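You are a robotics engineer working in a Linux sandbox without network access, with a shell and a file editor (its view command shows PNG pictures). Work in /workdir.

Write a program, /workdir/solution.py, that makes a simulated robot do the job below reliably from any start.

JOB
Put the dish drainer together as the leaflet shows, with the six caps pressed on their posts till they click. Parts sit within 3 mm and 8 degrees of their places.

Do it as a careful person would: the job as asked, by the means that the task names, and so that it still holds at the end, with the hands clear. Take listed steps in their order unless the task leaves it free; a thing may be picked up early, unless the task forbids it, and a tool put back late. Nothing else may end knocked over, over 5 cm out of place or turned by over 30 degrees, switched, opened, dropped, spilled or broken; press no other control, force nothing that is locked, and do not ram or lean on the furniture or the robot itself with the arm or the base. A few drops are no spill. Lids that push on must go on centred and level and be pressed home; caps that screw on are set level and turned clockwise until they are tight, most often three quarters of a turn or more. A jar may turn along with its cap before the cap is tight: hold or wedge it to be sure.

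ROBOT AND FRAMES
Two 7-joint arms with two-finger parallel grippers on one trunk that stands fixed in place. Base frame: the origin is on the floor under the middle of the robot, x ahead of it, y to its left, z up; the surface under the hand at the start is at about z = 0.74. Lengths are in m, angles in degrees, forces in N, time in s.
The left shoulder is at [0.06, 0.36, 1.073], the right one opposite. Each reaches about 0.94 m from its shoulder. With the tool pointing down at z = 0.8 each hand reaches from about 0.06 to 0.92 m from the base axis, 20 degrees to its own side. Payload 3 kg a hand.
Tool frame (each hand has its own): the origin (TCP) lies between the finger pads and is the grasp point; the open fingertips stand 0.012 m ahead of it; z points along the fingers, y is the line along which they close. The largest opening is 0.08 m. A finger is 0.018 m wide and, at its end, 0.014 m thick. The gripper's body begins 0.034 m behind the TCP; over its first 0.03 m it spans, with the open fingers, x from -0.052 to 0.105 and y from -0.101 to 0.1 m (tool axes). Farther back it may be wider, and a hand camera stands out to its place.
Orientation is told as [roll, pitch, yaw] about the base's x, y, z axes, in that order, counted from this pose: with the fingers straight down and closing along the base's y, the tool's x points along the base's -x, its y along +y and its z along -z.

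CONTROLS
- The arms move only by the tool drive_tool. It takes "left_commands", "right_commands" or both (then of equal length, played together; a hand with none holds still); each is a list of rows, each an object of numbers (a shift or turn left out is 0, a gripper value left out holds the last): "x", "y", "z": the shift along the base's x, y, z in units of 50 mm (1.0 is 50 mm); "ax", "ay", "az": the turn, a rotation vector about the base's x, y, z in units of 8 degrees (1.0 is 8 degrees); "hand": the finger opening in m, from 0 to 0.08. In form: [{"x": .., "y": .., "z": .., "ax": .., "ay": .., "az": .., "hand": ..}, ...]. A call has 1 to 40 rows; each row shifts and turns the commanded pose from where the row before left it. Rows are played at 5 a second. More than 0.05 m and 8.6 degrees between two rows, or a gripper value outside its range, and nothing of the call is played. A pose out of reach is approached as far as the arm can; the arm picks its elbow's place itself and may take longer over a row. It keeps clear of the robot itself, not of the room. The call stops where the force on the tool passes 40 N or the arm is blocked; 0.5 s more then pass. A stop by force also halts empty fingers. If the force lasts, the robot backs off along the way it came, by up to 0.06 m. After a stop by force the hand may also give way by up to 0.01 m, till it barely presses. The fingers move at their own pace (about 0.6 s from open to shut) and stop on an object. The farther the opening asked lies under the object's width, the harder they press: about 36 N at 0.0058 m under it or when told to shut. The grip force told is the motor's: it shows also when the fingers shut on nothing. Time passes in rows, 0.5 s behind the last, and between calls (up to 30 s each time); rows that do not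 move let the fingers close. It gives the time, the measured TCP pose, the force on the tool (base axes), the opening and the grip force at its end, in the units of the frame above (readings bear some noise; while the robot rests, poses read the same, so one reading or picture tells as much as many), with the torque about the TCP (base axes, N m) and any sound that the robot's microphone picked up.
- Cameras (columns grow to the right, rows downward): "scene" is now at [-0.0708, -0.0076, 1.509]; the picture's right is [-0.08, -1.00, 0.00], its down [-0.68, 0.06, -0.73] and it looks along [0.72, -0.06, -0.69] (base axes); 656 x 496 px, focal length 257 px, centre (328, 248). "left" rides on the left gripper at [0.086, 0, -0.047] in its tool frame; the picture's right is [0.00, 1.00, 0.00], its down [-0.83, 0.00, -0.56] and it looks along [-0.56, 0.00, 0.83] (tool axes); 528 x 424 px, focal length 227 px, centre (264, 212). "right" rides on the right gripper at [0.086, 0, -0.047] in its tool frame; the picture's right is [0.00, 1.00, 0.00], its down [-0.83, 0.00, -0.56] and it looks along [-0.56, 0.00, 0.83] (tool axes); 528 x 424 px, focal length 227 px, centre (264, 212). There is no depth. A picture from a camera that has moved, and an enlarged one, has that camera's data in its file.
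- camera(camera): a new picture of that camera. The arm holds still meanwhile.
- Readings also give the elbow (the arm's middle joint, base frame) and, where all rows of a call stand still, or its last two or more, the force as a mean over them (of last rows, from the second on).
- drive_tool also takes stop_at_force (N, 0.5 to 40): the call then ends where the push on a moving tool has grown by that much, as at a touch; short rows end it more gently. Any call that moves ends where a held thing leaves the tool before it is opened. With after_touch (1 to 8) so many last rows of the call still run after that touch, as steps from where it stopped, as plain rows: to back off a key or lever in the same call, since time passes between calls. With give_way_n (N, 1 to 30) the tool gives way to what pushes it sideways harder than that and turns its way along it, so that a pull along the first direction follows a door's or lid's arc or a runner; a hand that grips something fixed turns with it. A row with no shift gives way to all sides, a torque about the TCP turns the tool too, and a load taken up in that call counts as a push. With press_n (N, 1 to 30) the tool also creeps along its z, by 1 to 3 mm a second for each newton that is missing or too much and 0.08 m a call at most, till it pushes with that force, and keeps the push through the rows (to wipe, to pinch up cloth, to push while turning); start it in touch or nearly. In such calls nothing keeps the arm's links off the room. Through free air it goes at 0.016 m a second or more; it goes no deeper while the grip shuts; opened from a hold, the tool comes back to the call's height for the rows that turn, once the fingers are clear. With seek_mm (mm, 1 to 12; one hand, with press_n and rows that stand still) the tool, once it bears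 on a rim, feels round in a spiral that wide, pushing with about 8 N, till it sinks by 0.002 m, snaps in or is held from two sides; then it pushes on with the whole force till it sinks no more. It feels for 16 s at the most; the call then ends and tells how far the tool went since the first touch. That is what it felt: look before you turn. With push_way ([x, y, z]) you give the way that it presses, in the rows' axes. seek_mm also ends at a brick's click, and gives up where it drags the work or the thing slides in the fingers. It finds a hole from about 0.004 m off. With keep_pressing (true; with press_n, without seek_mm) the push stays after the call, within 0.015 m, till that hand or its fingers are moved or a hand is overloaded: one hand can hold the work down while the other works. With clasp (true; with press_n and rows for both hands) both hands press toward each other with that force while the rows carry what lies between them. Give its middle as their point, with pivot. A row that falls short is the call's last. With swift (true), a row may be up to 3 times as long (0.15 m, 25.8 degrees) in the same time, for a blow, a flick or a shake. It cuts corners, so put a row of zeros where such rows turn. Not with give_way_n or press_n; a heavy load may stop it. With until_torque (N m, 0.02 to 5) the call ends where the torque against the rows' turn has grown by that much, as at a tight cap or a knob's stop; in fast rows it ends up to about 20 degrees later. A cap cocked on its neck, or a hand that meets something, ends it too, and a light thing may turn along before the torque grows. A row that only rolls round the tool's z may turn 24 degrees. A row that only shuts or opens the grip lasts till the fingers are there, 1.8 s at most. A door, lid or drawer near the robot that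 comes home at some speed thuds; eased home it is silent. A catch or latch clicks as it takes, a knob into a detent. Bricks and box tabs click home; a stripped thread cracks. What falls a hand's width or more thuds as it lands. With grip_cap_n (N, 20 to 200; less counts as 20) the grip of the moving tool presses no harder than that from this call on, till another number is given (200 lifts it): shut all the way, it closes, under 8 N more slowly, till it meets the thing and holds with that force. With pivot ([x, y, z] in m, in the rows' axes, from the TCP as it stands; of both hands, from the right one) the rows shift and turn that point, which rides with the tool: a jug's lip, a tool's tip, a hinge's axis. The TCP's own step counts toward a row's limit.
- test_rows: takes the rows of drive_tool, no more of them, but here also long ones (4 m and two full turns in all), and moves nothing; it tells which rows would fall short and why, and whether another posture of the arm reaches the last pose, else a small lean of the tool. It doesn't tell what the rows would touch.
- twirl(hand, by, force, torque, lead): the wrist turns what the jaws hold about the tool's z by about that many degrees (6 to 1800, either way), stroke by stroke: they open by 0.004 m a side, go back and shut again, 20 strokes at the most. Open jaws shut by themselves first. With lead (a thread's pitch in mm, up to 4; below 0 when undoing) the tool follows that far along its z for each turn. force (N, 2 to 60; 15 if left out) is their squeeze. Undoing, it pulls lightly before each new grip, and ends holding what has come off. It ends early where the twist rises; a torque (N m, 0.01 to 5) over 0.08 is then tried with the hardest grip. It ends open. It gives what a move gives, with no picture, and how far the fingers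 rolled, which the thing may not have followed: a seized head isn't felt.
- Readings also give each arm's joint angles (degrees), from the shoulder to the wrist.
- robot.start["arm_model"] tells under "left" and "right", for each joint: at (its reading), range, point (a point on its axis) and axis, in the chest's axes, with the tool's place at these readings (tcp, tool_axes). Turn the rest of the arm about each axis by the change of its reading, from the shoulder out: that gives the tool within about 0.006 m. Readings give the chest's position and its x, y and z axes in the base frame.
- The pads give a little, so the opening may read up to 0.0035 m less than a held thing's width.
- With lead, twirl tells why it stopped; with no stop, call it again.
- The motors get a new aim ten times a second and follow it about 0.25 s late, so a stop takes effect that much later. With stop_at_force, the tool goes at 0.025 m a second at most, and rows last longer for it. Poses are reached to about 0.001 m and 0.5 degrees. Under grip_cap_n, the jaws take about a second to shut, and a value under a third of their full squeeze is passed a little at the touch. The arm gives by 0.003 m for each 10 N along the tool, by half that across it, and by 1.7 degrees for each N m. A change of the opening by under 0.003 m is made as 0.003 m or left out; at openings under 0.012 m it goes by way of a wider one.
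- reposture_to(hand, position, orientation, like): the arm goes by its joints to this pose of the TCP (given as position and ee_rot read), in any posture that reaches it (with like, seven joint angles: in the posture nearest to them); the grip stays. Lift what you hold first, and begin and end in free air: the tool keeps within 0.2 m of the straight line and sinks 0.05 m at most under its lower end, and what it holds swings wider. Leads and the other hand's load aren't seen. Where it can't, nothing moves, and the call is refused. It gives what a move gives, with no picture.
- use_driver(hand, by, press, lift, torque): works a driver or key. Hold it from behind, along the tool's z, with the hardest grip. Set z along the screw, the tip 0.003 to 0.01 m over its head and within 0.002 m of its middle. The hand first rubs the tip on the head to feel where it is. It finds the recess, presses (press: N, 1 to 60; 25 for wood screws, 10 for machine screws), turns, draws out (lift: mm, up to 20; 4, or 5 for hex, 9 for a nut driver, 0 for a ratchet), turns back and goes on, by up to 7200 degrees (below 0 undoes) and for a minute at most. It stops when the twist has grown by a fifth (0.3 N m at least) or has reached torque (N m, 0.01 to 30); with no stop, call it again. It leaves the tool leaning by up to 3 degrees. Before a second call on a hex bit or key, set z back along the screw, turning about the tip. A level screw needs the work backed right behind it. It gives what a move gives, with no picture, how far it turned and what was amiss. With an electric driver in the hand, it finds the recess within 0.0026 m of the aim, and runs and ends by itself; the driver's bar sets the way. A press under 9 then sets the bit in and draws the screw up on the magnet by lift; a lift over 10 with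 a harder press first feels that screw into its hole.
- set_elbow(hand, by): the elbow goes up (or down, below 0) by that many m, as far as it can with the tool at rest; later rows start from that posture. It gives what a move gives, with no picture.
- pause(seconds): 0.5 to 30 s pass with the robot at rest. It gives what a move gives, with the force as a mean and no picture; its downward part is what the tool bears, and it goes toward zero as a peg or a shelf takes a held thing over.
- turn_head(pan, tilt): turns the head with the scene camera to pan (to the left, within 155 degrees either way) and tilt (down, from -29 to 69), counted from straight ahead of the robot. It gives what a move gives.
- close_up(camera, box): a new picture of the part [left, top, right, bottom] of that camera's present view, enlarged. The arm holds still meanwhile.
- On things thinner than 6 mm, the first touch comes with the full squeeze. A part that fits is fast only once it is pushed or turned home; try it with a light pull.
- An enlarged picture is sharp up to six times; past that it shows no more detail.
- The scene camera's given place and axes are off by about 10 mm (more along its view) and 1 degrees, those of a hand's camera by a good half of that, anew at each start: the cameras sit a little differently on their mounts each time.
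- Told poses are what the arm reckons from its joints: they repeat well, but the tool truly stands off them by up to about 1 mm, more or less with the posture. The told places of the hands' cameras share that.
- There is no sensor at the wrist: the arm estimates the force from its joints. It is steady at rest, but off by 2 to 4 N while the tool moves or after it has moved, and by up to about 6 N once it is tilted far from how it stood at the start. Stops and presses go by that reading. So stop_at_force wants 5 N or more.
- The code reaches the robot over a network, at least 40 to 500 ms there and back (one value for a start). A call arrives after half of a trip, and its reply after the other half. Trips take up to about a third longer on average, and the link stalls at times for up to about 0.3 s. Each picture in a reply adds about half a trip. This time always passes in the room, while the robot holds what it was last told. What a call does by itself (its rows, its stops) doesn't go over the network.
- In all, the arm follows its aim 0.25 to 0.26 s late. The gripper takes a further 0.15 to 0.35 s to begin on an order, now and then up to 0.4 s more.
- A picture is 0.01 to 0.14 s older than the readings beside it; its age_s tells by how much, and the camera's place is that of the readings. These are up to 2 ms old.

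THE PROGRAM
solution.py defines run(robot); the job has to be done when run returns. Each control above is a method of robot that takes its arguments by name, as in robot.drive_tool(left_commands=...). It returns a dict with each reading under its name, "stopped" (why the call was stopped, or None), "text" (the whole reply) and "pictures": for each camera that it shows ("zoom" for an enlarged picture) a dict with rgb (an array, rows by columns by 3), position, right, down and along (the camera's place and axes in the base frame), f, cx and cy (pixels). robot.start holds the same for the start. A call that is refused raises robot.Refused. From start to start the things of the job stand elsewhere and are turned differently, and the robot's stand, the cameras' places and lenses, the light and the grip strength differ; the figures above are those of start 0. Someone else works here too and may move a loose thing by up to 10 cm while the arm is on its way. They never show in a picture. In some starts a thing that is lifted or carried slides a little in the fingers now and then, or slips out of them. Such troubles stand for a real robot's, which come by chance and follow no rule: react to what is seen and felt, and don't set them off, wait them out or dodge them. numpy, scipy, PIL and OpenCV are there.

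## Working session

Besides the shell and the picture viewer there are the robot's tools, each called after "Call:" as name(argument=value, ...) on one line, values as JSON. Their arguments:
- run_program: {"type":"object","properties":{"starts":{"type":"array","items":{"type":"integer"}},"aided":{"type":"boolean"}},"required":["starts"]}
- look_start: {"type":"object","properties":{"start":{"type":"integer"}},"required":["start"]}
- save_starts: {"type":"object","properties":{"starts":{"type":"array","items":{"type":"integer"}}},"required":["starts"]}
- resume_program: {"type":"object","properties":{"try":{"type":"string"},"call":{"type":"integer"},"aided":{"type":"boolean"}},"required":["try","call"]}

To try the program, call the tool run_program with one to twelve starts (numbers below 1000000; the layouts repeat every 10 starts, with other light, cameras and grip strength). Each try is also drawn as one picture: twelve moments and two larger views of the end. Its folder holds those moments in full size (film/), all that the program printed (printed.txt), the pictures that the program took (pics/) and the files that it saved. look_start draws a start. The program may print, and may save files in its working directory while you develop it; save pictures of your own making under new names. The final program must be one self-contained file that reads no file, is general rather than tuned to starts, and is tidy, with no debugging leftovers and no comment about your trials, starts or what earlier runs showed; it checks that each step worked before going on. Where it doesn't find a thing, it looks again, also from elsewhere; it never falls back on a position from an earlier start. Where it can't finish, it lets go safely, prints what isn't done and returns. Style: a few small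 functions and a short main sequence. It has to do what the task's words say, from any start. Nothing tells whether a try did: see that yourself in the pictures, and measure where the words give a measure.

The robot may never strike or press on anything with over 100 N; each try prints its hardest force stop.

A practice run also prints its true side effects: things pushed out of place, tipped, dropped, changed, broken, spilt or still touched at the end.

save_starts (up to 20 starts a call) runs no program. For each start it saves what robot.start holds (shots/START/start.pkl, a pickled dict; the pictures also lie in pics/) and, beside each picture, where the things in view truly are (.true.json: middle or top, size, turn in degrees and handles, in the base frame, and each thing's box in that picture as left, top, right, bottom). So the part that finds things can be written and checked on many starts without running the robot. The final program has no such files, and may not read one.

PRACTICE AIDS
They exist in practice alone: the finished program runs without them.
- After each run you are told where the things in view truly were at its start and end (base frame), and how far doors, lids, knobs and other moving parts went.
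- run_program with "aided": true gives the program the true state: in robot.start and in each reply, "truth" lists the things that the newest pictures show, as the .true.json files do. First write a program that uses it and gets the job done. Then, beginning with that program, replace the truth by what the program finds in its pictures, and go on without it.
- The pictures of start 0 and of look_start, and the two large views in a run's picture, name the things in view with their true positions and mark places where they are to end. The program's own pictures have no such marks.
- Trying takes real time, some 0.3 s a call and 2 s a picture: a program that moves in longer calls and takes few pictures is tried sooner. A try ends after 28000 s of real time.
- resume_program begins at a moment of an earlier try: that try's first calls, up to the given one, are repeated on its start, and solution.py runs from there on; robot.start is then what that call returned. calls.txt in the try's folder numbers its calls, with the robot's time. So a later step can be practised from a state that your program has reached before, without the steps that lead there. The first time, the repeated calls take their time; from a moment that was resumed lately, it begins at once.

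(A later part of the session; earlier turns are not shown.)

```bash
cd /workdir; cat src/a_shapes.py; cat src/b_vision.py
```

```text
"""Assembles the dish drainer: rails, caps, hoops, pegs, cutlery holder, divider.

Every part is found by fitting a model of its edges to pictures of the hand cameras. It is
measured again in the fingers just above its place, and once more after it has been let go.
Lengths are in m and angles in degrees; a pose is a 4 x 4 matrix.
"""
from dataclasses import dataclass
from functools import cache
from itertools import product

import cv2
import numpy as np
from numpy.linalg import inv, norm
from scipy import ndimage
from scipy.spatial import ConvexHull, cKDTree
from scipy.spatial.transform import Rotation

TABLE = 0.740
TEAL, YELLOW, BROWN, CREAM, PLAIN, WOOD = range(6)
X, Y, UP = np.eye(3)


# ---------------------------------------------------------------- poses

def frame(x=0.0, y=0.0, z=0.0, yaw=0.0, pitch=0.0, roll=0.0):
    pose = np.eye(4)
    pose[:3, :3] = Rotation.from_euler("xyz", [roll, pitch, yaw], degrees=True).as_matrix()
    pose[:3, 3] = x, y, z
    return pose


def hand(x=0.0, y=0.0, z=0.0, yaw=0.0, pitch=0.0, roll=0.0):
    """A tool pose, its angles counted from fingers straight down."""
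    return frame(x, y, z, yaw, pitch, roll) @ np.diag([-1.0, 1.0, -1.0, 1.0])


def twist(step):
    """The pose of a shift and a rotation vector in radians."""
    pose = frame(*step[:3])
    pose[:3, :3] = Rotation.from_rotvec(step[3:]).as_matrix()
    return pose


def apply(pose, points):
    return np.asarray(points) @ pose[:3, :3].T + pose[:3, 3]


def raised(pose, height):
    pose = pose.copy()
    pose[2, 3] += height
    return pose


def heading(pose):
    return np.degrees(np.arctan2(-pose[0, 1], pose[1, 1]))


def angle(a, b):
    return np.degrees(np.arccos(np.clip(a @ b, -1, 1)))


def unit(vectors):
    return vectors / (norm(vectors, axis=-1, keepdims=True) + 1e-12)


def dot(a, b):
    return (a * b).sum(-1)


def thinned(rows, count):
    return rows[np.linspace(0, len(rows) - 1, min(len(rows), count)).astype(int)]


def along(corners, spacing):
    """Evenly spread points on a line of straight pieces, and the direction at each."""
    corners = np.asarray(corners, float)
    steps = np.diff(corners, axis=0)
    ends = np.cumsum(norm(steps, axis=1))
    count = max(2, round(ends[-1] / spacing))
    at = (np.arange(count) + 0.5) * ends[-1] / count
    piece = np.searchsorted(ends, at)
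    way = unit(steps[piece])
    return corners[piece + 1] - way * (ends[piece] - at)[:, None], way


# ---------------------------------------------------------------- edge models
# A shape is a function that lists the edges seen from an eye point. A row holds a point, the
# edge's direction, the way into the part, whether it is an outline, whether the inner side is
# the brighter one, and the part's colour.

def edge_rows(points, way, inward, outline, bright, colour):
    rows = np.zeros((len(points), 12))
    rows[:, 0:3], rows[:, 3:6], rows[:, 6:9] = points, way, inward
    rows[:, 9], rows[:, 10], rows[:, 11] = outline, bright, colour
    return rows


def placed(rows, pose):
    rows = rows.copy()
    rows[:, :9] = (rows[:, :9].reshape(-1, 3) @ pose[:3, :3].T).reshape(-1, 9)
    rows[:, :3] += pose[:3, 3]
    return rows


def creases(points, way, normals, inwards, colour):
    """Edges between two faces; a shallow one shows only as an outline."""
    sharp = dot(*normals) < 0.8

    def shape(eye):
        first, second = (dot(normal, unit(eye - points)) > 0.02 for normal in normals)
        outline = first != second
        inward = np.where(first[:, None], *inwards)
        return edge_rows(points, way, inward, outline, 0, colour)[outline | (first & sharp)]
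    return shape


def block(corners, colour, spacing=0.005):
    """A convex solid with flat faces."""
    corners = np.asarray(corners, float)
    hull, found = ConvexHull(corners), []
    for face, beside in enumerate(hull.neighbors):
        for other in beside[beside > face]:
            first, second = hull.equations[[face, other], :3]
            ends = corners[np.intersect1d(hull.simplices[face], hull.simplices[other])]
            if first @ second < 0.9999 and norm(ends[1] - ends[0]) > 0.0035:
                into = [unit(np.cross(a, np.cross(a, b))) for a, b in ((first, second), (second, first))]
                found += [(*row, first, second, *into) for row in zip(*along(ends, spacing))]
    found = np.array(found).transpose(1, 0, 2)
    return creases(found[0], found[1], found[2:4], found[4:6], colour)


def wire(corners, radius, colour, spacing=0.004):
    """The two outlines of a round rod."""
    points, way = along(corners, spacing)

    def shape(eye):
        sight = eye - points
        across = sight - way * dot(sight, way)[:, None]
        shown = norm(across, axis=1) > np.maximum(2 * radius, 0.15 * norm(sight, axis=1))
        near = np.minimum(radius / (norm(across, axis=1, keepdims=True) + 1e-9), 1)
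        side = np.cross(way, unit(across)) * np.sqrt(1 - near ** 2)
        outs = (near * unit(across) + sign * side for sign in (1, -1))
        return np.vstack([edge_rows(points + radius * out, way, -out, 1, 0, colour)[shown] for out in outs])
    return shape


def circle(count):
    turn = np.arange(count) * 2 * np.pi / count
    return np.c_[np.cos(turn), np.sin(turn), np.zeros(count)]


def lathe(profile, colour, x=0.0, y=0.0):
    """A turned solid, from (radius, height) pairs that run up its outside."""
    out, shapes = circle(20), []
    rings = [out * r + (x, y, z) for r, z in profile]
    way = np.cross(UP, out)
    for below, ring, above in zip(rings, rings[1:], rings[2:]):
        into = [unit(above - ring), unit(below - ring)]
        shapes.append(creases(ring, way, [np.cross(way, into[0]), np.cross(into[1], way)], into, colour))
    for (r, low), (same, high) in zip(profile, profile[1:]):
        if r == same:
            shapes.append(wire([(x, y, low), (x, y, high)], r, colour, min(0.004, (high - low) / 5)))
    return joined(*shapes)


def marks(points, way, inward, colour):
    """Edges of a top face that is brighter than what lies beyond them."""
    rows = edge_rows(points, way, inward, 0, 1, colour)
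    return lambda eye: rows[unit(eye - points)[:, 2] > 0.2]


def hole(y, z, radius, colour):
    out = circle(12)
    return marks(out * radius + (0, y, z), np.cross(UP, out), out, colour)


def rectangle(half_x, half_y, z, x=0.0, y=0.0, corner=0.0):
    """A closed, anticlockwise line round a rectangle with rounded corners."""
    turns = np.radians(np.add.outer([0, 90, 180, 270], [0, 30, 60, 90] if corner else [45]))
    signs = np.array([(1, 1), (-1, 1), (-1, -1), (1, -1)])[:, None]
    flat = signs * (half_x - corner, half_y - corner) + corner * np.dstack([np.cos(turns), np.sin(turns)])
    flat = flat.reshape(-1, 2) + (x, y)
    return np.c_[np.vstack([flat, flat[:1]]), np.full(len(flat) + 1, z)]


def brim(line, side, colour):
    """One edge of a wall's top; the top lies inside (1) or outside (-1) the line."""
    points, way = along(line, 0.005)
    return marks(points, way, side * np.cross(UP, way), colour)


def joined(*shapes):
    return lambda eye: np.vstack([shape(eye) for shape in shapes])


def moved(shape, pose):
    back = inv(pose)
    return lambda eye: placed(shape(apply(back, eye)), pose)


def above(shape, height):
    """A shape without its hidden lower end."""
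    def cut(eye):
        rows = shape(eye)
        return rows[rows[:, 2] > height]
    return cut


def unhidden(shape, spheres):
    """A shape without the edges that lie behind these spheres."""
    def cut(eye):
        rows, centres = shape(eye), spheres[:, :3] - eye
        sight = rows[:, :3] - eye
        depth = unit(sight) @ centres.T
        behind = (depth ** 2 > dot(centres, centres) - spheres[:, 3] ** 2) & (depth > 0)
        return rows[~(behind & (depth < norm(sight, axis=1)[:, None])).any(1)]
    return cut


def balls(corners, radius):
    """Spheres along a line: the coarse body of a part, for clearances."""
    points = np.vstack([corners[0], along(corners, max(radius, 0.004))[0], corners[-1]])
    return np.c_[points, np.full(len(points), radius)]


def lip(line, radius, colour):
    """The outline of a tray's rolled rim, except where the wall below it shows."""
    rod = wire(line, radius, colour, 0.008)

    def shape(eye):
        rows = rod(eye)
        out = np.cross(rows[:, 3:6], UP)
        return rows[(dot(rows[:, 6:9], out) < 0) & (dot(unit(eye - rows[:, :3]), out) < 0.3)]
    return shape


# ---------------------------------------------------------------- the parts
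# A part's origin is the middle of its foot, with the axes that it has in the finished drainer:
# x runs from the cup rail back to the plate rails, y along the rails, away from the socket.

RAIL_X = (0.078, 0.0, -0.072)
RAIL_Y, SHOULDER, RAIL_TOP, PAN_FLOOR = 0.039, 0.032, 0.046, 0.007
POSTS = [(x, RAIL_Y + y) for y in (0.103, -0.103) for x in RAIL_X]
HOOP_Y = 0.031 * np.arange(2.5, -3, -1)
PEG_Y = (-0.066, 0.0, 0.066)
SOCKET = (0.030, -0.1195)
PAN_RIM = rectangle(0.1016, 0.158, 0.0199, 0.0013, -0.0013, corner=0.012)


@dataclass(eq=False)
class Kind:
    name: str
    colour: int
    shape: object           # its edges
    body: np.ndarray        # spheres that fill it
    height: float
    period: int             # it looks the same after this turn about z; 0 if it is round
    freedom: tuple          # how far it may stand off a guess: mm along, degrees about x, y, z
    foot: float = TABLE + 0.004     # how high its foot is while it waits to be used
    hidden: float = -1.0    # so much of it is hidden in its stand or its hole
    lead: float = 0.0       # how deep it goes in, from the first touch
    drop: float = 0.0       # how far above its place it may be let go
    grips: tuple = ()       # how to take it as it stands
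    handles: tuple = ()     # where to take it if it has fallen
    rests: tuple = ()       # (pitch, roll) at which it may be set down, the best first
    outline: object = None  # the edges to search for, where they are others


@dataclass(eq=False)
class Grip:
    pose: np.ndarray        # of the tool, in the part's frame
    width: float
    opening: float
    cost: float = 0.0
    slide: float = 0.0      # the open jaws stand this far off the part and push it along as they shut

    @property
    def start(self):
        return self.pose @ frame(y=self.slide)

    @property
    def shutting(self):
        """The openings that the jaws pass through."""
        return np.arange(self.opening, 0, -0.016)

    @property
    def loose(self):
        """The opening that lets the part go."""
        return self.width + 0.009


@dataclass(eq=False)
class Handle:
    centre: tuple
    width: float
    axis: np.ndarray        # a rod is taken across its axis, anything else along it
    rod: bool = False


def tip_depth(pitch):
    """How far the fingertips reach below the grasp point."""
    return 0.012 * np.cos(np.radians(pitch)) + 0.009 * abs(np.sin(np.radians(pitch)))


def rail_kind(name, colour, holes, radius):
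    bores = [(y, radius) for y in holes] + [(y, 0.0048) for y in (-0.103, 0.103)]
    shape = joined(block(list(product((-0.011, 0.011), (-0.115, 0.115), (0, 0.014))), colour, 0.007),
                   *(hole(y, 0.014, r, colour) for y, r in bores))
    body = np.vstack([balls([(x, -0.108, 0.007), (x, 0.108, 0.007)], 0.007) for x in (-0.004, 0.004)])
    grips = [Grip(hand(0, y, 0.0025 + tip_depth(pitch), -90, pitch), 0.022, opening, abs(y - 0.025) * 50 + cost)
             for y in (0.025, 0.012, 0.038) for pitch in (0, 10, -10, 20) for opening, cost in ((0.036, 0), (0.028, 2))]
    handles = [Handle((0, y, 0.007), width, axis) for y in (-0.05, -0.025, 0, 0.025, 0.05)
               for width, axis in ((0.022, X), (0.014, UP))]
    return Kind(name, colour, shape, body, 0.014, 180, (5, 5, 2, 0, 0, 3), lead=0.024, grips=grips,
                handles=handles, rests=((0, 0), (40, 0)))


def cap_kind():
    shape = lathe([(0.0047, 0.01), (0.0047, 0), (0.009, 0), (0.009, 0.013), (0.007, 0.016), (0, 0.016)], TEAL)
    slides = [(0.026 + 2 * abs(slide), 5, slide) for slide in np.arange(-0.024, 0.025, 0.004)]
    grips = [Grip(hand(0, 0, 0.003 + tip_depth(pitch), 0, pitch), 0.018, *jaws)
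             for jaws in [(0.032, 0, 0), (0.025, 2, 0), *slides] for pitch in range(-24, 49, 6)]
    grips += [Grip(hand(x, 0, z + tip_depth(pitch), 0, pitch), 0.018, opening, cost + 4 + 400 * z, slide)
              for opening, cost, slide in slides for pitch in range(-18, 19, 6)
              for x, z in ((-0.004, 0.003), (0.004, 0.003), (0, 0.009))]
    return Kind("cap", TEAL, shape, np.array([(0, 0, 0.008, 0.009)]), 0.016, 0, (5, 5, 3, 0, 0, 0),
                lead=0.010, grips=grips, handles=[Handle((0, 0, 0.007), 0.018, UP, True)],
                rests=((0, 0), (22, 0), (90, 0), (112, 0)))


def hoop_kind():
    bend = np.radians(np.linspace(0, 90, 10))
    half = [(0.039, 0, 0.018)] + [(0.0175 + 0.0215 * np.cos(a), 0, 0.067 + 0.0215 * np.sin(a)) for a in bend]
    line = half + [(-x, y, z) for x, y, z in half[::-1]]
    collar = [(0, 0.012), (0.006, 0.012), (0.006, 0.015), (0.0045, 0.0165)]
    tenon = [(0, 0), (0.003, 0), (0.003, 0.005)]
    shape = joined(wire(line, 0.0035, TEAL), *(lathe(end, TEAL, x) for end in (collar, tenon) for x in (-0.039, 0.039)))
    body = np.vstack([balls(line, 0.0035)] + [balls([(x, 0, 0.003), (x, 0, 0.014)], 0.003) for x in (-0.039, 0.039)])
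    grips = [Grip(frame(z=0.0885, roll=roll) @ hand(pitch=pitch), 0.007, 0.024)
             for roll in range(-28, 29, 7) for pitch in range(-21, 22, 7)]
    handles = [Handle((x, 0, z), 0.007, UP, True) for x in (-0.039, 0.039) for z in (0.063, 0.05, 0.035)]
    return Kind("hoop", TEAL, shape, body, 0.092, 180, (5, 5, 1, 2, 0.3, 3), TABLE + 0.005, 0.0115, 0.012, 0.004, grips,
                [*handles, Handle((0, 0, 0.0885), 0.007, X, True)], ((0, 90), (0, 60), (0, 30)))


def peg_kind():
    shape = joined(lathe([(0, 0), (0.0035, 0), (0.0045, 0.001), (0.0045, 0.006)], YELLOW),
                   lathe([(0, 0.012), (0.0075, 0.012), (0.0075, 0.11), (0.0045, 0.113), (0, 0.113)], YELLOW))
    grips = [Grip(hand(0, 0, 0.098, 0, pitch), 0.015, 0.03) for pitch in range(-30, 31, 6)]
    return Kind("peg", YELLOW, shape, balls([(0, 0, 0.0075), (0, 0, 0.1055)], 0.0075), 0.113, 0, (5, 5, 0.5, 0.7, 0.7, 0),
                TABLE + 0.005, 0.0115, 0.012, 0.0, grips, [Handle((0, 0, z), 0.015, UP, True) for z in (0.098, 0.08, 0.06)],
                ((90, 0), (60, 0), (30, 0)))


def holder_kind():
    shape = joined(block(np.vstack([rectangle(0.044, 0.027, z, corner=0.004)[1:] for z in (0, 0.085)]), TEAL),
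                   brim(rectangle(0.0415, 0.0245, 0.085, corner=0.002), -1, TEAL))
    body = np.vstack([balls(rectangle(0.041, 0.024, z), 0.003) for z in np.linspace(0.003, 0.082, 8)])
    grips = [Grip(hand(0, 0, z, 0, pitch), 0.054, 0.072, (z - 0.078) * 100)
             for z in (0.078, 0.083) for pitch in range(-35, 36, 7)]
    grips += [Grip(hand(0.0427, 0, 0.079, yaw, pitch), 0.003, 0.016, 2)
              for yaw in (-90, 90) for pitch in range(-28, 29, 7)]
    handles = [Handle((x, 0, z), 0.054, Y) for x in (-0.033, 0.033) for z in (0.012, 0.073)]
    handles += [Handle((x, y, 0.078), 0.003, X) for x in (-0.0427, 0.0427) for y in (-0.008, 0, 0.008)]
    return Kind("holder", TEAL, shape, body, 0.085, 180, (5, 5, 1, 0, 0, 5), lead=0.020, drop=0.012, grips=grips,
                handles=handles, rests=((0, 0), (25, 0), (0, 22), (90, 0), (112, 0)))


def divider_kind():
    face = [(0.023, 0), (0.023, 0.085), (0.014, 0.101)]
    shape = block([(x, side * y, z) for x in (-0.002, 0.002) for side in (-1, 1) for y, z in face], CREAM, 0.003)
    body = np.vstack([balls([(0, y, 0.002), (0, y, 0.099 if abs(y) < 0.02 else 0.085)], 0.002)
                      for y in (-0.021, -0.011, 0, 0.011, 0.021)])
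    grips = [Grip(hand(0, 0, 0.082, 0, pitch), 0.046, 0.062) for pitch in range(-35, 36, 7)]
    return Kind("divider", CREAM, shape, body, 0.101, 180, (5, 5, 1, 1, 2, 3), hidden=0.022, lead=0.082, drop=0.045,
                grips=grips, handles=[Handle((0, 0, 0.08), 0.046, Y), Handle((0, 0, 0.065), 0.046, Y), Handle((0, 0, 0.09), 0.004, X)],
                rests=((90, 0), (60, 0), (30, 0)))


def pin(x, y, foot):
    return lathe([(0.0045, foot), (0.0045, 0.0545), (0.003, 0.056), (0, 0.056)], CREAM, x, y)


def post(x, y):
    return joined(lathe([(0, 0.007), (0.009, 0.007), (0.009, 0.032), (0.0045, 0.032)], CREAM, x, y), pin(x, y, 0.033))


def pan_kind():
    socket = joined(brim(rectangle(0.0446, 0.0276, 0.0272, *SOCKET), -1, CREAM),
                    brim(rectangle(0.0478, 0.0308, 0.0272, *SOCKET, corner=0.003), 1, CREAM))
    body = np.vstack([balls(PAN_RIM, 0.002), balls(rectangle(0.046, 0.029, 0.025, *SOCKET), 0.002)]
                     + [balls([(x, y, 0.012), (x, y, 0.024)], 0.009) for x, y in POSTS]
                     + [balls([(x, y, 0.034), (x, y, 0.0515)], 0.0045) for x, y in POSTS])
    return Kind("pan", CREAM, joined(socket, *(post(x, y) for x, y in POSTS)), body, 0.02, 360, (5, 5, 1, 0, 0, 3),
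                TABLE + 0.001, outline=lip(PAN_RIM, 0.002, PLAIN))


PLATE_RAIL = rail_kind("plate rail", YELLOW, HOOP_Y, 0.0034)
CUP_RAIL = rail_kind("cup rail", BROWN, PEG_Y, 0.0047)
RAILS = PLATE_RAIL, CUP_RAIL
CAP, HOOP, PEG, HOLDER, DIVIDER, PAN = cap_kind(), hoop_kind(), peg_kind(), holder_kind(), divider_kind(), pan_kind()
MAT = Kind("mat", PLAIN, joined(block(list(product((-0.169, 0.169), (-0.139, 0.139), (0, 0.012))), PLAIN, 0.009),
                                brim(rectangle(0.166, 0.136, 0.012), -1, PLAIN)),
           balls(rectangle(0.1675, 0.1375, 0.0103), 0.0017), 0.012, 180, (5, 5, 0.5, 0, 0, 3), TABLE + 0.001)


# ---------------------------------------------------------------- seeing

def ramp(value, low, high):
    return np.clip((value - low) / (high - low), 0, 1)


def colour_maps(rgb):
    """How well each pixel matches each of the six colours."""
    red, green, blue = np.log(rgb + 4).transpose(2, 0, 1)
    warm, gold = red - green, green - blue
    wood = ramp(warm + gold, 0.45, 0.7)
    yellow = ramp(gold - warm, 0.17, 0.33) * ramp(warm, 0.0, 0.1) * ramp(gold, 0.35, 0.5) * ramp(green, 3.2, 3.8)
    glaring = ramp(gold - warm, 0.0, 0.12) * ramp(warm + gold, 0.15, 0.4) * ramp(green, 3.8, 4.6)
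    return np.stack([
        np.maximum(ramp(warm, -0.15, -0.4), 0.45 * ramp(warm, -0.03, -0.13) * ramp(gold - warm, 0.05, 0.15)),
        np.maximum(yellow, 0.45 * glaring),
        ramp(gold - warm, 0.09, 0.0) * np.maximum(ramp(warm, 0.16, 0.3) * ramp(green, 2.7, 3.3), 0.45 * ramp(warm, 0.0, 0.1)),
        ramp(warm, 0.3, 0.2) * ramp(warm, -0.2, -0.1) * ramp(gold, 0.55, 0.4) * ramp(green + 2 * gold, 4.5, 4.9),
        1 - wood, wood])


class View:
    """A picture of a hand camera, with the pose of the tool when it was taken."""

    def __init__(self, picture, arm):
        told = frame(*picture["position"])
        axes = np.column_stack([picture[axis] for axis in ("right", "down", "along")])
        told[:3, :3] = Rotation.from_matrix(axes).as_matrix()
        self.arm, self.tool = arm, told @ inv(MOUNT)
        self.focal, self.centre = picture["f"], np.array([picture["cx"], picture["cy"]])
        self.rgb = cv2.GaussianBlur(picture["rgb"].astype(np.float32), (0, 0), 0.7)
        self.colours = colour_maps(self.rgb)
        self.size = np.array(self.rgb.shape[1::-1])
        self.clear = np.ones(self.rgb.shape[:2], np.uint8)
        for box in finger_boxes(arm.width + 0.002):
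            corners = self.pixels(apply(self.tool, np.maximum(list(product(*box.T)), (0.004, -1, -1))))
            cv2.fillConvexPoly(self.clear, cv2.convexHull(corners.astype(np.int32)), 0)

    @property
    def camera(self):
        return self.tool @ self.arm.mount

    def pixels(self, points):
        local = apply(inv(self.camera), points)
        return self.centre + self.focal * local[..., :2] / np.maximum(local[..., 2:], 0.005)

    def cells(self, pixels):
        """Row and column of these pixels, and whether each is in the picture and off the fingers."""
        column, row = np.moveaxis(np.clip(pixels, 0, self.size - 1).astype(int), -1, 0)
        return row, column, ((pixels > 2) & (pixels < self.size - 2)).all(-1) & (self.clear[row, column] > 0)

    def colour_at(self, points, colour):
        row, column, seen = self.cells(self.pixels(points))
        return self.colours[colour, row, column] * seen, seen

    def cover(self, spheres):
        """Leaves what these spheres hide out of all searches."""
        for pixel, depth, radius in zip(self.pixels(spheres[:, :3]), apply(inv(self.camera), spheres[:, :3])[:, 2], spheres[:, 3]):
            if depth > 0.02:
                cv2.circle(self.clear, pixel.astype(int).tolist(), int(self.focal * radius / depth) + 1, 0, -1)

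    def edges_of(self, shape, pose):
        return moved(shape, pose)(self.camera[:3, 3])

    def trace(self, rows, reach):
        """Looks across each model edge for the real one, about `reach` far.

        Gives the model points in view, for each the plane through the camera and the edge found
        (its normal, in camera axes), and how sure each find is.
        """
        rows = rows[self.cells(self.pixels(rows[:, :3]))[2]]
        points = rows[:, :3]
        if not len(rows):
            return points, points, np.zeros(0)
        start = self.pixels(points)
        way = unit(self.pixels(points + 1e-4 * rows[:, 3:6]) - start)
        across = way[:, ::-1] * (-1, 1)
        across *= np.where(dot(across, self.pixels(points + 1e-4 * rows[:, 6:9]) - start) < 0, -1, 1)[:, None]
        spread = np.clip(reach * self.focal / apply(inv(self.camera), points)[:, 2], 1.2, 30)
        steps = np.arange(-round(2.4 * spread.max()) - 4, round(2.4 * spread.max()) + 5) / 2
        line = start[:, None] + steps[:, None] * across[:, None]
        strip = sum(cv2.remap(self.rgb, (line + side * way[:, None] - 0.5).astype(np.float32), None,
                              cv2.INTER_LINEAR, borderMode=cv2.BORDER_REPLICATE) for side in (-1, 0, 1)) / 3
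        row, column, seen = self.cells(line)
        match = self.colours[rows[:, 11:].astype(int), row, column]
        change = (strip[:, 2:] - strip[:, :-2])[:, 2:-2]
        deeper = np.minimum(np.arange(6, len(steps)) + round(self.focal / 120), len(steps) - 1)
        slope, inside, outside = norm(change, axis=2), np.maximum(match[:, 6:], match[:, deeper]), match[:, :-6]
        sure = ramp(inside, -0.05, 0.45) * ramp(slope, 2, 7) * seen[:, 3:-3]
        sure *= np.where((rows[:, 10:11] > 0) & (change.sum(2) < 0), 0, 1)
        sure[:, 1:-1] *= (slope[:, 1:-1] >= slope[:, 2:]) & (slope[:, 1:-1] > slope[:, :-2])
        sure[:, [0, -1]] = 0
        merit = sure * np.sqrt(slope) * (1 + inside) * (1 - 0.75 * rows[:, 9:10] * outside)
        merit *= np.exp(-0.5 * (steps[3:-3] / spread[:, None]) ** 2)
        each, best = np.arange(len(rows)), merit.argmax(1).clip(1, merit.shape[1] - 2)
        before, peak, after = (slope[each, best + k] for k in (-1, 0, 1))
        offset = steps[3:-3][best] + np.clip(0.25 * (before - after) / np.minimum(before - 2 * peak + after, -1e-6), -1, 1)
        found = (start + offset[:, None] * across - self.centre) / self.focal
        return points, unit(np.c_[across, -dot(across, found)]), sure[each, best]


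def misses(view, points, planes):
    """How far model points lie off their edges, and the size of a pixel at each."""
    local = apply(inv(view.camera), points)
    return dot(local, planes), local[:, 2] / view.focal


def weights(miss, pixel, sure, reach):
    return sure / (1 + (miss / np.maximum(0.35 * reach, 0.5 * pixel)) ** 2) ** 2 / (0.0002 ** 2 + pixel ** 2)


def leverage(view, points, planes, pivot):
    """How the misses grow with a twist of the points in the frame `pivot`."""
    normals = planes @ (inv(pivot) @ view.camera)[:3, :3].T
    return np.c_[normals, np.cross(apply(inv(pivot), points), normals)]


def prior(freedom):
    """Weights for six spreads: three shifts in mm, three turns in degrees."""
    return (np.maximum(freedom, 1e-4) * np.repeat([0.001, np.pi / 180], 3)) ** -2.0


def support(views, shape, pose):
    """The share of a shape's edges in view that the pictures bear out."""
    hits = []
    for view in views:
        points, planes, sure = view.trace(view.edges_of(shape, pose), 0.0008)
        miss, pixel = misses(view, points, planes)
        hits += list(sure * (abs(miss) < np.maximum(0.0005, 0.8 * pixel)))
    return sum(hits) / (len(hits) + 6)


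def fit(views, shape, pose, freedom, pivot=None, reach=0.003):
    """Moves a pose, as far as its freedom in the frame `pivot` lets it, onto the edges seen."""
    pivot = frame(*pose[:3, 3]) if pivot is None else pivot
    local, stiffness, total = inv(pivot) @ pose, prior(freedom), np.zeros(6)
    for now in np.geomspace(reach, 0.0006, 6):
        start = pose
        traces = [(view, *view.trace(view.edges_of(shape, pose), now)) for view in views]
        for _ in range(3):
            matrix, pull = np.diag(stiffness), stiffness * total
            for view, points, planes, sure in traces:
                points = apply(pose @ inv(start), points)
                miss, pixel = misses(view, points, planes)
                lever = leverage(view, points, planes, pivot)
                weighted = lever.T * weights(miss, pixel, sure, now)
                matrix, pull = matrix + weighted @ lever, pull + weighted @ miss
            total = total - np.linalg.solve(matrix, pull)
            pose = pivot @ twist(total) @ local
    return pose, support(views, shape, pose)


def scores(views, shape, pose, shifts, margin):
    """Two scores for each shift of a pose, from the pixels `margin` to both sides of its edges.

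    The first tells whether the part's colour ends at its outline, the second whether the
    picture changes across all of its edges.
    """
    total, count = 0.0, 0.0
    for view in views:
        rows = thinned(view.edges_of(shape, pose), 120)
        sight = rows[:, :3] - view.camera[:3, 3]
        step = unit(np.cross(rows[:, 3:6], sight))
        step *= (np.sign(dot(step, rows[:, 6:9])) * np.maximum(margin, 1.2 * norm(sight, axis=1) / view.focal))[:, None]
        inner, outer = (view.cells(view.pixels(rows[:, :3] + side * step + shifts[:, None])) for side in (1, -1))
        inside, outside = (view.colours[rows[:, 11].astype(int), row, column] for row, column, _ in (inner, outer))
        change = norm(view.rgb[inner[:2]] - view.rgb[outer[:2]], axis=-1)
        counted = np.array([rows[:, 9], np.ones(len(rows))])[:, None]
        used = counted * (inner[2] & outer[2])
        total = total + (used * [inside - 0.8 * outside - 0.2, inside * ramp(change, 3, 30)]).sum(2)
        count = count + np.maximum(used.sum(2), 0.5 * counted.sum(2)) + 1
    return total / count


def grid(half, step):
    ticks = step * np.arange(-round(half / step), round(half / step) + 1)
    return np.array([(x, y, 0) for x in ticks for y in ticks])


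def search(views, shape, poses, shifts, margin):
    """The best shift of each pose, as (score, pose), best first."""
    found = []
    for pose in poses:
        score = (0.6, 0.4) @ scores(views, shape, pose, shifts, margin)
        found.append((score.max(), frame(*shifts[score.argmax()]) @ pose))
    return sorted(found, key=lambda entry: -entry[0])
```

```bash
cd /workdir; cat src/c_arm.py; cat src/d_find.py
```

```text
# ---------------------------------------------------------------- the arms

MOUNT = frame(0.0857, 0, -0.0476, pitch=-34.26) @ frame(yaw=90)
PALM = np.array([((-0.022, -0.102, -0.060), (0.022, 0.102, -0.034)),
                 ((-0.032, -0.102, -0.100), (0.032, 0.102, -0.060)),
                 ((-0.052, -0.018, -0.085), (-0.020, 0.018, -0.038)),
                 ((0.020, -0.020, -0.110), (0.100, 0.020, -0.060)),
                 ((0.066, -0.021, -0.075), (0.105, 0.021, -0.034)),
                 ((-0.050, -0.050, -0.260), (0.050, 0.050, -0.100))])
FINGER = np.array([((-0.009, 0.000, -0.007), (0.009, 0.0155, 0.012)),
                   ((-0.011, 0.006, -0.017), (0.011, 0.022, -0.007)),
                   ((-0.012, 0.010, -0.036), (0.012, 0.029, -0.017))])
PALM_CORNERS = np.array([corner for box in PALM for corner in product(*box.T)])


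class Trouble(Exception):
    """A step did not go as planned; `part` may no longer be where it was seen."""

    def __init__(self, text, part=None):
        super().__init__(text)
        self.part = part


def finger_boxes(opening):
    boxes = FINGER + (0, opening / 2, 0)
    return np.vstack([boxes, np.sort(boxes * (1, -1, 1), axis=1)])


def step_between(start, end):
    """The shift and the rotation vector, in degrees, from one pose to another."""
    return end[:3, 3] - start[:3, 3], Rotation.from_matrix(end[:3, :3] @ start[:3, :3].T).as_rotvec(degrees=True)


def between(start, end, share):
    shift, turn = step_between(start, end)
    pose = frame(*start[:3, 3] + share * shift)
    pose[:3, :3] = Rotation.from_rotvec(share * turn, degrees=True).as_matrix() @ start[:3, :3]
    return pose


def distance(a, b):
    return norm(a[:3, 3] - b[:3, 3])


class Arm:
    """One arm: its readings, its commanded pose (`aim`), its camera and what it holds."""

    def __init__(self, robot, name, side):
        self.robot, self.name, self.side = robot, name, side
        self.shoulder = np.array([0.06, 0.36 * side, 1.073])
        self.home = hand(0.40, 0.42 * side, 1.02)
        self.mount, self.bias, self.wall = MOUNT, np.zeros(3), -1.0
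        self.load = self.grip = self.hold = None
        self.refused = []
        self.note(robot.start)
        self.aim, self.opening = self.pose, 0.08

    def note(self, reply):
        roll, pitch, yaw = reply[f"{self.name}_ee_rot"]
        self.pose = hand(*reply[f"{self.name}_position"] + self.bias, yaw, pitch, roll)
        self.width, self.text = reply[f"{self.name}_width"], reply["text"]

    def rows(self, poses, pace, turning):
        rows = []
        for last, pose in zip([self.aim, *poses], poses):
            shift, turn = step_between(last, pose)
            count = int(max(norm(shift) / pace, norm(turn) / turning)) + 1
            values = np.r_[shift / 0.05, turn / 8] / count
            rows += [dict(zip(("x", "y", "z", "ax", "ay", "az"), values.tolist()), hand=self.opening)] * count
        return rows

    def drive(self, *poses, pace=0.04, **options):
        """Moves through these poses, `pace` m a row. True if it got to the last."""
        rows = self.rows([*poses, poses[-1]], pace, 7.5)
        for first in range(0, len(rows), 40):
            reply = self.robot.drive_tool(**{f"{self.name}_commands": rows[first:first + 40]}, **options)
            self.note(reply)
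            if reply["stopped"]:
                self.aim = self.pose
                return False
        arrived = distance(self.pose, poses[-1]) < 0.015
        self.aim = poses[-1] if arrived else self.pose
        return arrived

    def could_drive(self, poses):
        reply = self.robot.test_rows(**{f"{self.name}_commands": self.rows(poses, 1.0, 90)})
        if "every row is in reach" not in reply["text"]: log('  TEST', tdesc(poses[-1]), reply["text"][:400])
        return "every row is in reach" in reply["text"]

    def fingers(self, opening):
        self.opening = opening
        self.drive(self.aim, self.aim)

    def holding(self):
        return max(0.0012, self.grip.width - 0.0035) < self.width < self.grip.width + 0.0012

    def look(self, points=None):
        """A picture, enlarged around the points if any are given. It also tells where the tool is."""
        if points is None:
            picture = self.robot.camera(camera=self.name)["pictures"][self.name]
        else:
            whole = self.robot.start["pictures"][self.name]
            size = np.array(whole["rgb"].shape[1::-1])
            local = apply(inv(self.pose @ self.mount), points[:, :3])
            pixels = np.clip(size / 2 + whole["f"] * local[:, :2] / np.maximum(local[:, 2:], 0.01), 0, size)
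            half = size / 2 * np.clip(((np.ptp(pixels, axis=0) + 70) / size).max(), 0.3, 1)
            centre = np.clip((pixels.min(0) + pixels.max(0)) / 2, half, size - half)
            box = np.r_[centre - half, centre + half].round().astype(int).tolist()
            picture = self.robot.close_up(camera=self.name, box=box)["pictures"]["zoom"]
        view = View(picture, self)
        self.bias = self.bias + view.tool[:3, 3] - self.pose[:3, 3]
        self.pose = view.tool
        self.aim = between(self.aim, self.pose, 0.4 if distance(self.aim, self.pose) < 0.002 else 1.0)
        return view

    def wrist(self, pose):
        """Where the wrist's middle is, with the arm stretched toward this tool pose."""
        flange = apply(pose, (0, 0, -0.207))
        back = self.shoulder - flange
        return flange + 0.088 * unit(back - pose[:3, 2] * (back @ pose[:3, 2]))

    def spare_reach(self, pose):
        return 0.7194 - norm(self.wrist(pose) - self.shoulder)

    def wound(self, pose):
        """The angle of the last joint at this tool pose; it can go from -209 to 119."""
        x, y, _ = self.wrist(pose) - self.shoulder
        return (self.side * (heading(pose) - np.degrees(np.arctan2(y, x))) + 225) % 360 - 225

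    def reaches(self, pose, spare=0.006):
        rightmost = min(apply(pose, PALM_CORNERS)[:, 1].min(), self.wrist(pose)[1] - 0.08)
        return (self.spare_reach(pose) > spare and -188 < self.wound(pose) < 98 and rightmost > self.wall
                and not any(distance(pose, other) < 0.03 and norm(pose - other) < 0.4 for other in self.refused))

    def room(self, pose, opening, obstacles):
        """The least gap between the hand at this pose and the table or the spheres given."""
        local = apply(inv(pose), obstacles[:, :3])
        near = norm(local - (0, 0, -0.06), axis=1) < 0.17
        boxes, points = np.vstack([PALM, finger_boxes(opening)]), local[near, None]
        outside = np.maximum(np.maximum(boxes[:, 0] - points, points - boxes[:, 1]), 0)
        return min((norm(outside, axis=2) - obstacles[near, 3:]).min(initial=0.03),
                   (norm(obstacles[:, :3] - self.wrist(pose), axis=1) - obstacles[:, 3]).min(initial=1) - 0.07,
                   apply(pose, PALM_CORNERS)[:, 2].min() - TABLE - 0.006)


# ---------------------------------------------------------------- finding parts

ANYHOW = (5, 5, 5, 5, 5, 5)


@dataclass(eq=False)
class Part:
    kind: Kind
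    pose: np.ndarray
    place: np.ndarray = None    # its pose in the pan's frame, once it is put in
    held: bool = False
    stray: bool = False         # it has left its first place and may lie in any way
    checked: bool = False       # it has just been looked at from all sides
    snapped: bool = False
    lost: bool = False

    @property
    def shape(self):
        return self.kind.shape if self.stray else above(self.kind.shape, self.kind.hidden)

    @property
    def freedom(self):
        return ANYHOW if self.stray else self.kind.freedom

    @property
    def middle(self):
        return apply(self.pose, (0, 0, self.kind.height / 2))

    @property
    def body(self):
        return body_at(self.kind, self.pose)


def body_at(kind, pose):
    return np.c_[apply(pose, kind.body[:, :3]), kind.body[:, 3]]


def gap(body, other):
    """The least gap between two sets of spheres."""
    apart, nearest = cKDTree(other[:, :3]).query(body[:, :3], k=[1, 2, 3, 4][:len(other)])
    return (apart - other[nearest, 3] - body[:, 3:]).min()


def outline_of(part):
    return part.kind.outline or part.shape


def margin_of(kind):
    return 0.007 if kind in (PAN, MAT) else 0.0025


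def snap(views, shape, pose, freedom):
    """Like `fit`, for a pose that may be so far off that wrong edges lie nearer."""
    poses = [pose @ frame(yaw=yaw) for yaw in ((0, -0.7, 0.7) if freedom[5] else (0,))]
    other = search(views, shape, poses, grid(0.004, 0.001), 0.001)[0][1]
    near, far = (fit(views, shape, start, freedom, reach=0.002) for start in (pose, other))
    return far if far[1] > near[1] + 0.04 else near


def settle(views, part, pose):
    """A rough pose made exact, and how well the pictures bear it out, from 0 to 1."""
    pose = fit(views, outline_of(part), pose, part.freedom, reach=1.2 * margin_of(part.kind))[0]
    return snap(views, part.shape, pose, part.freedom)


def near_guess(views, part, half=0.012):
    """Like `settle`, for a part that may be some millimetres and degrees off its pose."""
    poses = [part.pose @ frame(yaw=yaw) for yaw in ((0, -3, 3) if part.kind.period else (0,))]
    return settle(views, part, search(views, outline_of(part), poses, grid(half, 0.0015), margin_of(part.kind))[0][1])


def likeness(views, part, pose, edges):
    """How sure it is, by edges and colour together, that the part is at this pose."""
    colour = scores(views, outline_of(part), pose, np.zeros((1, 3)), margin_of(part.kind))[0, 0]
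    return np.sqrt(edges * max(colour, 0) / 0.8)


def guesses(views, part, spots, attitude):
    """Rough poses with their scores: the best in each small tile that has the right colour."""
    kind = part.kind
    core = apply(attitude, thinned(kind.body[kind.body[:, 2] > kind.hidden, :3], 12) * (0.97, 0.97, 1))
    match, seen = np.sum([view.colour_at(spots[:, None] + core, kind.colour) for view in views], axis=(0, 3))
    spots = spots[match > 0.5 * np.maximum(seen, 0.5 * len(core))]
    tiles, found = np.round(spots / (8 * margin_of(kind))), []
    for tile in np.unique(tiles, axis=0):
        inside = spots[(tiles == tile).all(1)]
        found += search(views, outline_of(part), [frame(*inside[0]) @ attitude], inside - inside[0], margin_of(kind))
    return found


def find(views, kind, centre, half, yaws, count=1, others=()):
    """Up to `count` upright parts of a kind within `half` of a point, apart from the others given."""
    model, spots = Part(kind, None), grid(half, 1.2 * margin_of(kind)) + (*centre[:2], 0)
    rough = [guess for yaw in yaws for guess in guesses(views, model, spots, frame(z=kind.foot, yaw=yaw))]
    tried, fitted = [], []
    for score, pose in sorted(rough, key=lambda guess: -guess[0]):
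        if score > 0.2 and len(tried) < 3 * count + 3 and all(distance(pose, other) > 5 * margin_of(kind) for other in tried):
            tried.append(pose)
            pose, edges = settle(views, model, pose)
            fitted.append((pose, likeness(views, model, pose, edges)))
    found = []
    for pose, sure in sorted(fitted, key=lambda entry: -entry[1]):
        if sure > 0.35 and all(gap(body_at(kind, pose), other.body) > -0.002 for other in [*found, *others]):
            found.append(Part(kind, pose))
    return found[:count]


def clouds(views, colour, centre, half):
    """The largest clumps of points over the table that have this colour from all sides."""
    flat = grid(half, 0.003) + (*centre[:2], 0)
    points = np.array([flat + (0, 0, z) for z in TABLE + np.arange(0.003, 0.15, 0.003)])
    match, seen = np.array([view.colour_at(points, colour) for view in views]).transpose(1, 0, 2, 3)
    count = seen.sum(0)
    filled = (count > 1) & ((np.log(np.maximum(match, 0.1)) * seen).sum(0) > -0.3 * count * (count - 1.5))
    filled = filled.reshape(len(points), round(len(flat) ** 0.5), -1)
    labels = ndimage.label(ndimage.binary_dilation(filled, iterations=3))[0][filled]
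    points = points[filled.reshape(count.shape)]
    return [points[labels == label] for label in np.argsort(-np.bincount(labels))[:4] if (labels == label).sum() > 10]


def aligned(model, cloud, turn):
    """The pose that lays model points onto a cloud of points, from a first turn."""
    pose, trees, ours, theirs = np.eye(4), (cKDTree(model), cKDTree(cloud)), model, cloud
    for _ in range(12):
        pose[:3, :3], pose[:3, 3] = turn, theirs.mean(0) - turn @ ours.mean(0)
        ours = np.vstack([model, model[trees[0].query(apply(inv(pose), cloud))[1]]])
        theirs = np.vstack([cloud[trees[1].query(apply(pose, model))[1]], cloud])
        left, _, right = np.linalg.svd((theirs - theirs.mean(0)).T @ (ours - ours.mean(0)) + 1e-6 * turn)
        turn = left @ np.diag([1, 1, np.linalg.det(left @ right)]) @ right
    return pose


def find_stray(views, part, half):
    """The likeliest pose of a part that may lie in any way within `half` of its last, and how sure it is."""
    kind, rough = part.kind, []
    shifts = 0.003 * np.array(list(product((-1, 0, 1), repeat=3)))
    for cloud in clouds(views, kind.colour, part.middle, half):
        poses = [aligned(thinned(kind.body[:, :3], 60), thinned(cloud, 200), turn)
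                 for turn in Rotation.random(80, random_state=0).as_matrix()]
        rough += search(views, part.shape, poses, shifts, 0.002)
    tried = [part.pose]
    for _, pose in sorted(rough, key=lambda guess: -guess[0]):
        if len(tried) < 12 and all(distance(pose, other) > 0.006 or angle(pose[:3, 2], other[:3, 2]) > 20 for other in tried):
            tried.append(pose)
    fitted = [fit(views, part.shape, fit(views, part.shape, pose, (5, 5, 5, 15, 15, 15), reach=0.006)[0], ANYHOW) for pose in tried]
    return max(((pose, likeness(views, part, pose, edges)) for pose, edges in fitted), key=lambda entry: entry[1])


def adjust(arm, parts, sightings):
    """Moves the camera's mount and the parts until all edges seen agree."""
    damping = np.concatenate([prior((5, 5, 5, 1, 1, 1))] + [prior(part.freedom) for part in parts])
    for reach in np.geomspace(0.02, 0.0006, 8):
        matrix, pull = np.diag(damping), np.zeros(len(damping))
        for view, number, local, planes, sure in sightings:
            points = apply(parts[number].pose, local)
            miss, pixel = misses(view, points, planes)
            lever = np.zeros((len(points), len(parts) + 1, 6))
            lever[:, 0] = -leverage(view, points, planes, view.camera)
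            lever[:, number + 1] = leverage(view, points, planes, parts[number].pose)
            lever = lever.reshape(len(points), -1)
            weighted = lever.T * weights(miss, pixel, sure, reach)
            matrix, pull = matrix + weighted @ lever, pull + weighted @ miss
        steps = -np.linalg.solve(matrix, pull).reshape(-1, 6)
        arm.mount = arm.mount @ twist(steps[0])
        for part, step in zip(parts, steps[1:]):
            part.pose = part.pose @ twist(step)


def calibrate(arm, views, parts):
    """Finds how the camera sits on the hand from views of the same parts from several sides."""
    for half in (0.015, 0.003):
        sightings = []
        for view, (number, part) in product(views, enumerate(parts)):
            pose, sure = near_guess([view], part, half)
            if sure > 0.5:
                points, planes, each = view.trace(view.edges_of(part.shape, pose), 0.0008)
                sightings.append((view, number, apply(inv(pose), points), planes, each))
        adjust(arm, parts, sightings)
    if np.mean([support(views, part.shape, part.pose) for part in parts]) < 0.4:
        raise Trouble(f"the {arm.name} camera's pictures do not agree")
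```

```bash
cd /workdir; cat src/e_plan.py; cat src/f_survey.py
```

```text
# ---------------------------------------------------------------- planning moves

class Bench:
    """The two arms and everything that has been found on the table."""

    def __init__(self, robot):
        self.left, self.right = Arm(robot, "left", 1), Arm(robot, "right", -1)
        self.arms, self.parts = (self.left, self.right), []

    def all(self, *kinds):
        return [part for part in self.parts if part.kind in kinds]

    def loose(self, *kinds):
        return [part for part in self.all(*kinds) if part.place is None]

    def mounted(self):
        return [part for part in self.parts if part.place is not None]

    def others(self, part):
        return [other for other in self.parts if other is not part and other.kind is not MAT]

    def obstacles(self, without=None):
        return np.vstack([np.zeros((1, 4))] + [part.body for part in self.parts if part is not without])

    @property
    def pan(self):
        return self.all(PAN)[0]

    def set_pan(self, pose):
        shift = pose @ inv(self.pan.pose)
        for part in [self.pan, *self.mounted()]:
            part.pose = shift @ part.pose


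@dataclass(eq=False)
class Way:
    """How a hand gets at a part."""
    cost: float
    arm: Arm
    turn: np.ndarray        # a turn about its own z that leaves the part looking the same
    height: float           # the part is so far above the pose that was asked for
    tool: np.ndarray
    grip: Grip = None
    put: np.ndarray = None  # the tool's pose where the part is to go


@cache
def turns(period):
    return [frame(yaw=yaw) for yaw in range(0, 360, period or 15)]


def effort(arm, tool):
    """How awkward a tool pose is for the arm: 0 at best, endless if it is out of reach."""
    if not (arm.reaches(tool) and arm.reaches(raised(tool, 0.07))):
        return np.inf
    return 100 * max(0.035 - arm.spare_reach(tool), 0) + angle(tool[:3, 2], -UP) / 12 + abs(arm.wound(tool) + 10) / 100


def crowding(arm, tool, openings, obstacles):
    """How tight it is to come straight down to a tool pose and move the jaws there: 0 at best, endless if blocked."""
    room = 0.008
    for height, opening in [*product([0], openings), *product((0.012, 0.025, 0.045, 0.07), openings[:1])]:
        room = min(room, arm.room(raised(tool, height), opening, obstacles))
        if room < 0.0015:
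            return np.inf
    return 1000 * (0.008 - room)


def best_way(arm, kind, pose, grasp, openings, obstacles, drop=0.0, limit=np.inf):
    """The best way, if one costs less than `limit`, to have the tool at `grasp` on a part at `pose`."""
    options = [(turn, height, raised(pose @ turn @ grasp, height))
               for turn, height in product(turns(kind.period), np.linspace(0, drop, 4 if drop else 1))]
    efforts, best = [effort(arm, tool) + 100 * height for _, height, tool in options], None
    for number in np.argsort(efforts):
        if efforts[number] >= limit:
            break
        turn, height, tool = options[number]
        cost = efforts[number] + crowding(arm, tool, openings, obstacles)
        if cost < limit:
            limit, best = cost, Way(cost, arm, turn, height, tool)
    return best


def plan(bench, part, start, goal, drop=0.0, limit=np.inf):
    """The best way, if one costs less than `limit`, to take a part from one pose to another."""
    kind, obstacles, best = part.kind, bench.obstacles(part), None
    near, far = (obstacles[norm(obstacles[:, :2] - pose[:2, 3], axis=1) < 0.25] for pose in (start, goal))
    for grip, arm in product(sorted(kind.grips, key=lambda grip: grip.cost), bench.arms):
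        if grip.cost >= limit or max(norm(pose[:3, 3] - arm.shoulder) for pose in (start, goal)) > 0.98:
            continue
        take = best_way(arm, kind, start, grip.start, grip.shutting, near, 0, limit - grip.cost)
        put = take and best_way(arm, kind, goal, grip.pose, [grip.loose], far, drop, limit - grip.cost - take.cost)
        if put:
            limit = grip.cost + take.cost + put.cost
            best = Way(limit, arm, take.turn, 0.0, take.tool, grip, put.tool)
    return best


def at_height(pose, z):
    return raised(pose, z - pose[2, 3])


def swing(arm, start, goal):
    """Poses from one to another, turning the way that the last joint allows."""
    turn = arm.side * (arm.wound(goal) - arm.wound(start))
    turn += (heading(goal) - heading(start) - turn + 180) % 360 - 180
    unturned = goal.copy()
    unturned[:3, :3] = (frame(yaw=-turn) @ goal)[:3, :3]
    poses = []
    for share in np.linspace(0, 1, int(max(distance(start, goal) / 0.02, abs(turn) / 7)) + 2):
        pose = between(start, unturned, share)
        pose[:3, :3] = (frame(yaw=share * turn) @ pose)[:3, :3]
        poses.append(pose)
    return poses


def free(arm, tool, obstacles):
    load = arm.load is None or gap(body_at(arm.load.kind, tool @ arm.hold), obstacles) > 0.012
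    return load and arm.room(tool, max(arm.opening, arm.width), obstacles) > 0.012


def make_room(bench, arm):
    other = bench.arms[arm is bench.left]
    if distance(other.aim, other.home) > 0.02:
        travel(bench, other, other.home)


def confirmed(bench, arm, *tools):
    """Asks the robot whether the arm gets to these tool poses in turn; one that it doesn't is noted."""
    make_room(bench, arm)
    path = [arm.aim]
    for tool in tools:
        over = raised(tool, 0.06)
        path += [*swing(arm, path[-1], over)[4::4], over, tool, over]
        if not arm.could_drive(path):
            arm.refused.append(tool)
            return False
    return True


def travel(bench, arm, goal):
    """Straight up, across at the lowest height that is clear, and straight down to the goal."""
    if goal is not arm.home:
        make_room(bench, arm)
    obstacles, direct = bench.obstacles(arm.load), swing(arm, arm.aim, goal)
    for height in min(arm.aim[2, 3], goal[2, 3]) + np.arange(0, 0.25, 0.015):
        path = [raised(pose, max(height - pose[2, 3], 0)) for pose in direct]
        if all(free(arm, pose, obstacles) for pose in path):
            break
    if not arm.drive(*path[:-1:2], path[-1], goal):
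        raise Trouble(f"the {arm.name} arm was stopped on its way")


def viewpoints(bench, arm, point, reach, angles):
    """Tool poses that the arm can take to look at a point from `reach` away, at these (yaw, pitch)."""
    poses = []
    for yaw, pitch in angles:
        camera = hand(yaw=yaw, pitch=pitch) @ MOUNT
        tool = hand(*point - camera[:3, 3] - reach * camera[:3, 2], yaw, pitch)
        farther = (frame(*-back * camera[:3, 2]) @ tool for back in np.arange(0, 0.1, 0.01))
        poses += [tool for tool in farther if tool[2, 3] > TABLE + 0.15 and arm.reaches(tool, 0.015)
                  and arm.room(tool, 0.08, bench.obstacles()) > 0.02][:1]
    return poses


def tour(bench, arm, point, reach, angles):
    """Pictures of a point from several sides."""
    views, arm.opening = [], 0.0 if arm.load else 0.08
    for tool in viewpoints(bench, arm, np.asarray(point), reach, angles):
        travel(bench, arm, tool)
        views.append(arm.look())
    return views


# ---------------------------------------------------------------- the first look round

SLIGHT = np.arange(-9, 10, 3)


def usual_yaws(kind):
    if not kind.period:
        return [0]
    return range(0, 180, 10) if kind is HOLDER else SLIGHT + 90 * (kind is HOOP)


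def all_yaws(kind):
    return range(0, kind.period or 1, 4 if kind.body[:, :2].max() > 0.1 else 8)


def collect(bench, views, wanted, centre, half, yaws=usual_yaws):
    """Adds what is still missing of the wanted {kind: number}; true if nothing is missing then."""
    for kind, count in wanted.items():
        missing = count - len(bench.all(kind))
        if missing > 0:
            others = bench.all(MAT) if kind is MAT else bench.others(None)
            bench.parts += find(views, kind, centre, half, yaws(kind), missing, others)
    return all(len(bench.all(kind)) >= count for kind, count in wanted.items())


def survey(bench, arm, views, wanted, centre, half):
    """Finds the wanted parts; where these views don't show them all, it looks from elsewhere."""
    if collect(bench, views, wanted, centre, half):
        return
    for x, y, yaw in ((-0.05, 0.1, -30), (-0.05, -0.1, 30), (0.05, 0, 0)):
        views = tour(bench, arm, np.r_[centre[:2], TABLE] + (x, y, 0), 0.33, [(yaw, 0)])
        if collect(bench, views, wanted, centre, half) or collect(bench, views, wanted, centre, half + 0.1, all_yaws):
            return
    raise Trouble("not found: " + ", ".join(k.name for k, count in wanted.items() if len(bench.all(k)) < count))


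def table_edge(views, guess):
    """An edge of the table, as a pose on it with x pointing inward."""
    points, way = along([(0, -0.12, 0), (0, 0.12, 0)], 0.008)
    rows = edge_rows(points, way, (1, 0, 0), 1, 0, WOOD)
    shifts = np.outer(np.arange(-0.08, 0.08, 0.002), guess[:3, 0])
    score, pose = search(views, lambda eye: rows, [guess @ frame(yaw=yaw) for yaw in SLIGHT], shifts, 0.004)[0]
    if score < 0.25:
        raise Trouble("the table's edge is not found")
    return pose


def survey_side(bench, arm, landmarks, wanted):
    """Calibrates one hand's camera on the landmarks of its side, then finds the other parts there."""
    guess = np.array([0.72, 0.33 * arm.side, TABLE])
    views = tour(bench, arm, guess, 0.36, [(0, 0)])
    survey(bench, arm, views, landmarks, guess, 0.28)
    parts = sorted(bench.all(*landmarks), key=lambda part: part.pose[0, 3])[:3]
    middle = np.mean([part.middle for part in parts], axis=0)
    if arm is bench.right:
        arm.wall = table_edge(views, frame(middle[0], middle[1] - 0.2, TABLE, 90))[1, 3] - 0.028
    angles = [(-90, 35), (-90, 0), (-45, 0), (0, 20), (0, -15), (45, 0), (80, 20)]
    views = tour(bench, arm, middle, 0.22, [(yaw * arm.side, pitch) for yaw, pitch in angles])
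    calibrate(arm, views, parts)
    bench.parts = [part for part in bench.parts if part.kind not in landmarks or part in parts]
    centre = (middle[0] + 0.08, middle[1] + 0.04 * (arm is bench.right), TABLE)
    views = views[3:4] + tour(bench, arm, centre, 0.33, [(-25, 0), (20, 0)])
    survey(bench, arm, views, landmarks | wanted, centre, 0.26)


def survey_all(bench):
    """Finds every part, and gives the table's front edge."""
    for arm in bench.arms:
        arm.drive(arm.home)
    survey_side(bench, bench.right, {HOOP: 6}, {CAP: 6, MAT: 1})
    survey_side(bench, bench.left, {PLATE_RAIL: 2, CUP_RAIL: 1}, {PEG: 3, HOLDER: 1, DIVIDER: 1, MAT: 2})
    middle = np.mean([mat.middle for mat in bench.all(MAT)], axis=0)
    survey(bench, bench.left, tour(bench, bench.left, middle, 0.26, [(-40, 0), (0, 0)]), {PAN: 1}, middle, 0.15)
    front = frame(middle[0] - 0.2, middle[1], TABLE)
    return table_edge(tour(bench, bench.left, front[:3, 3], 0.26, [(0, 25)]), front)
```

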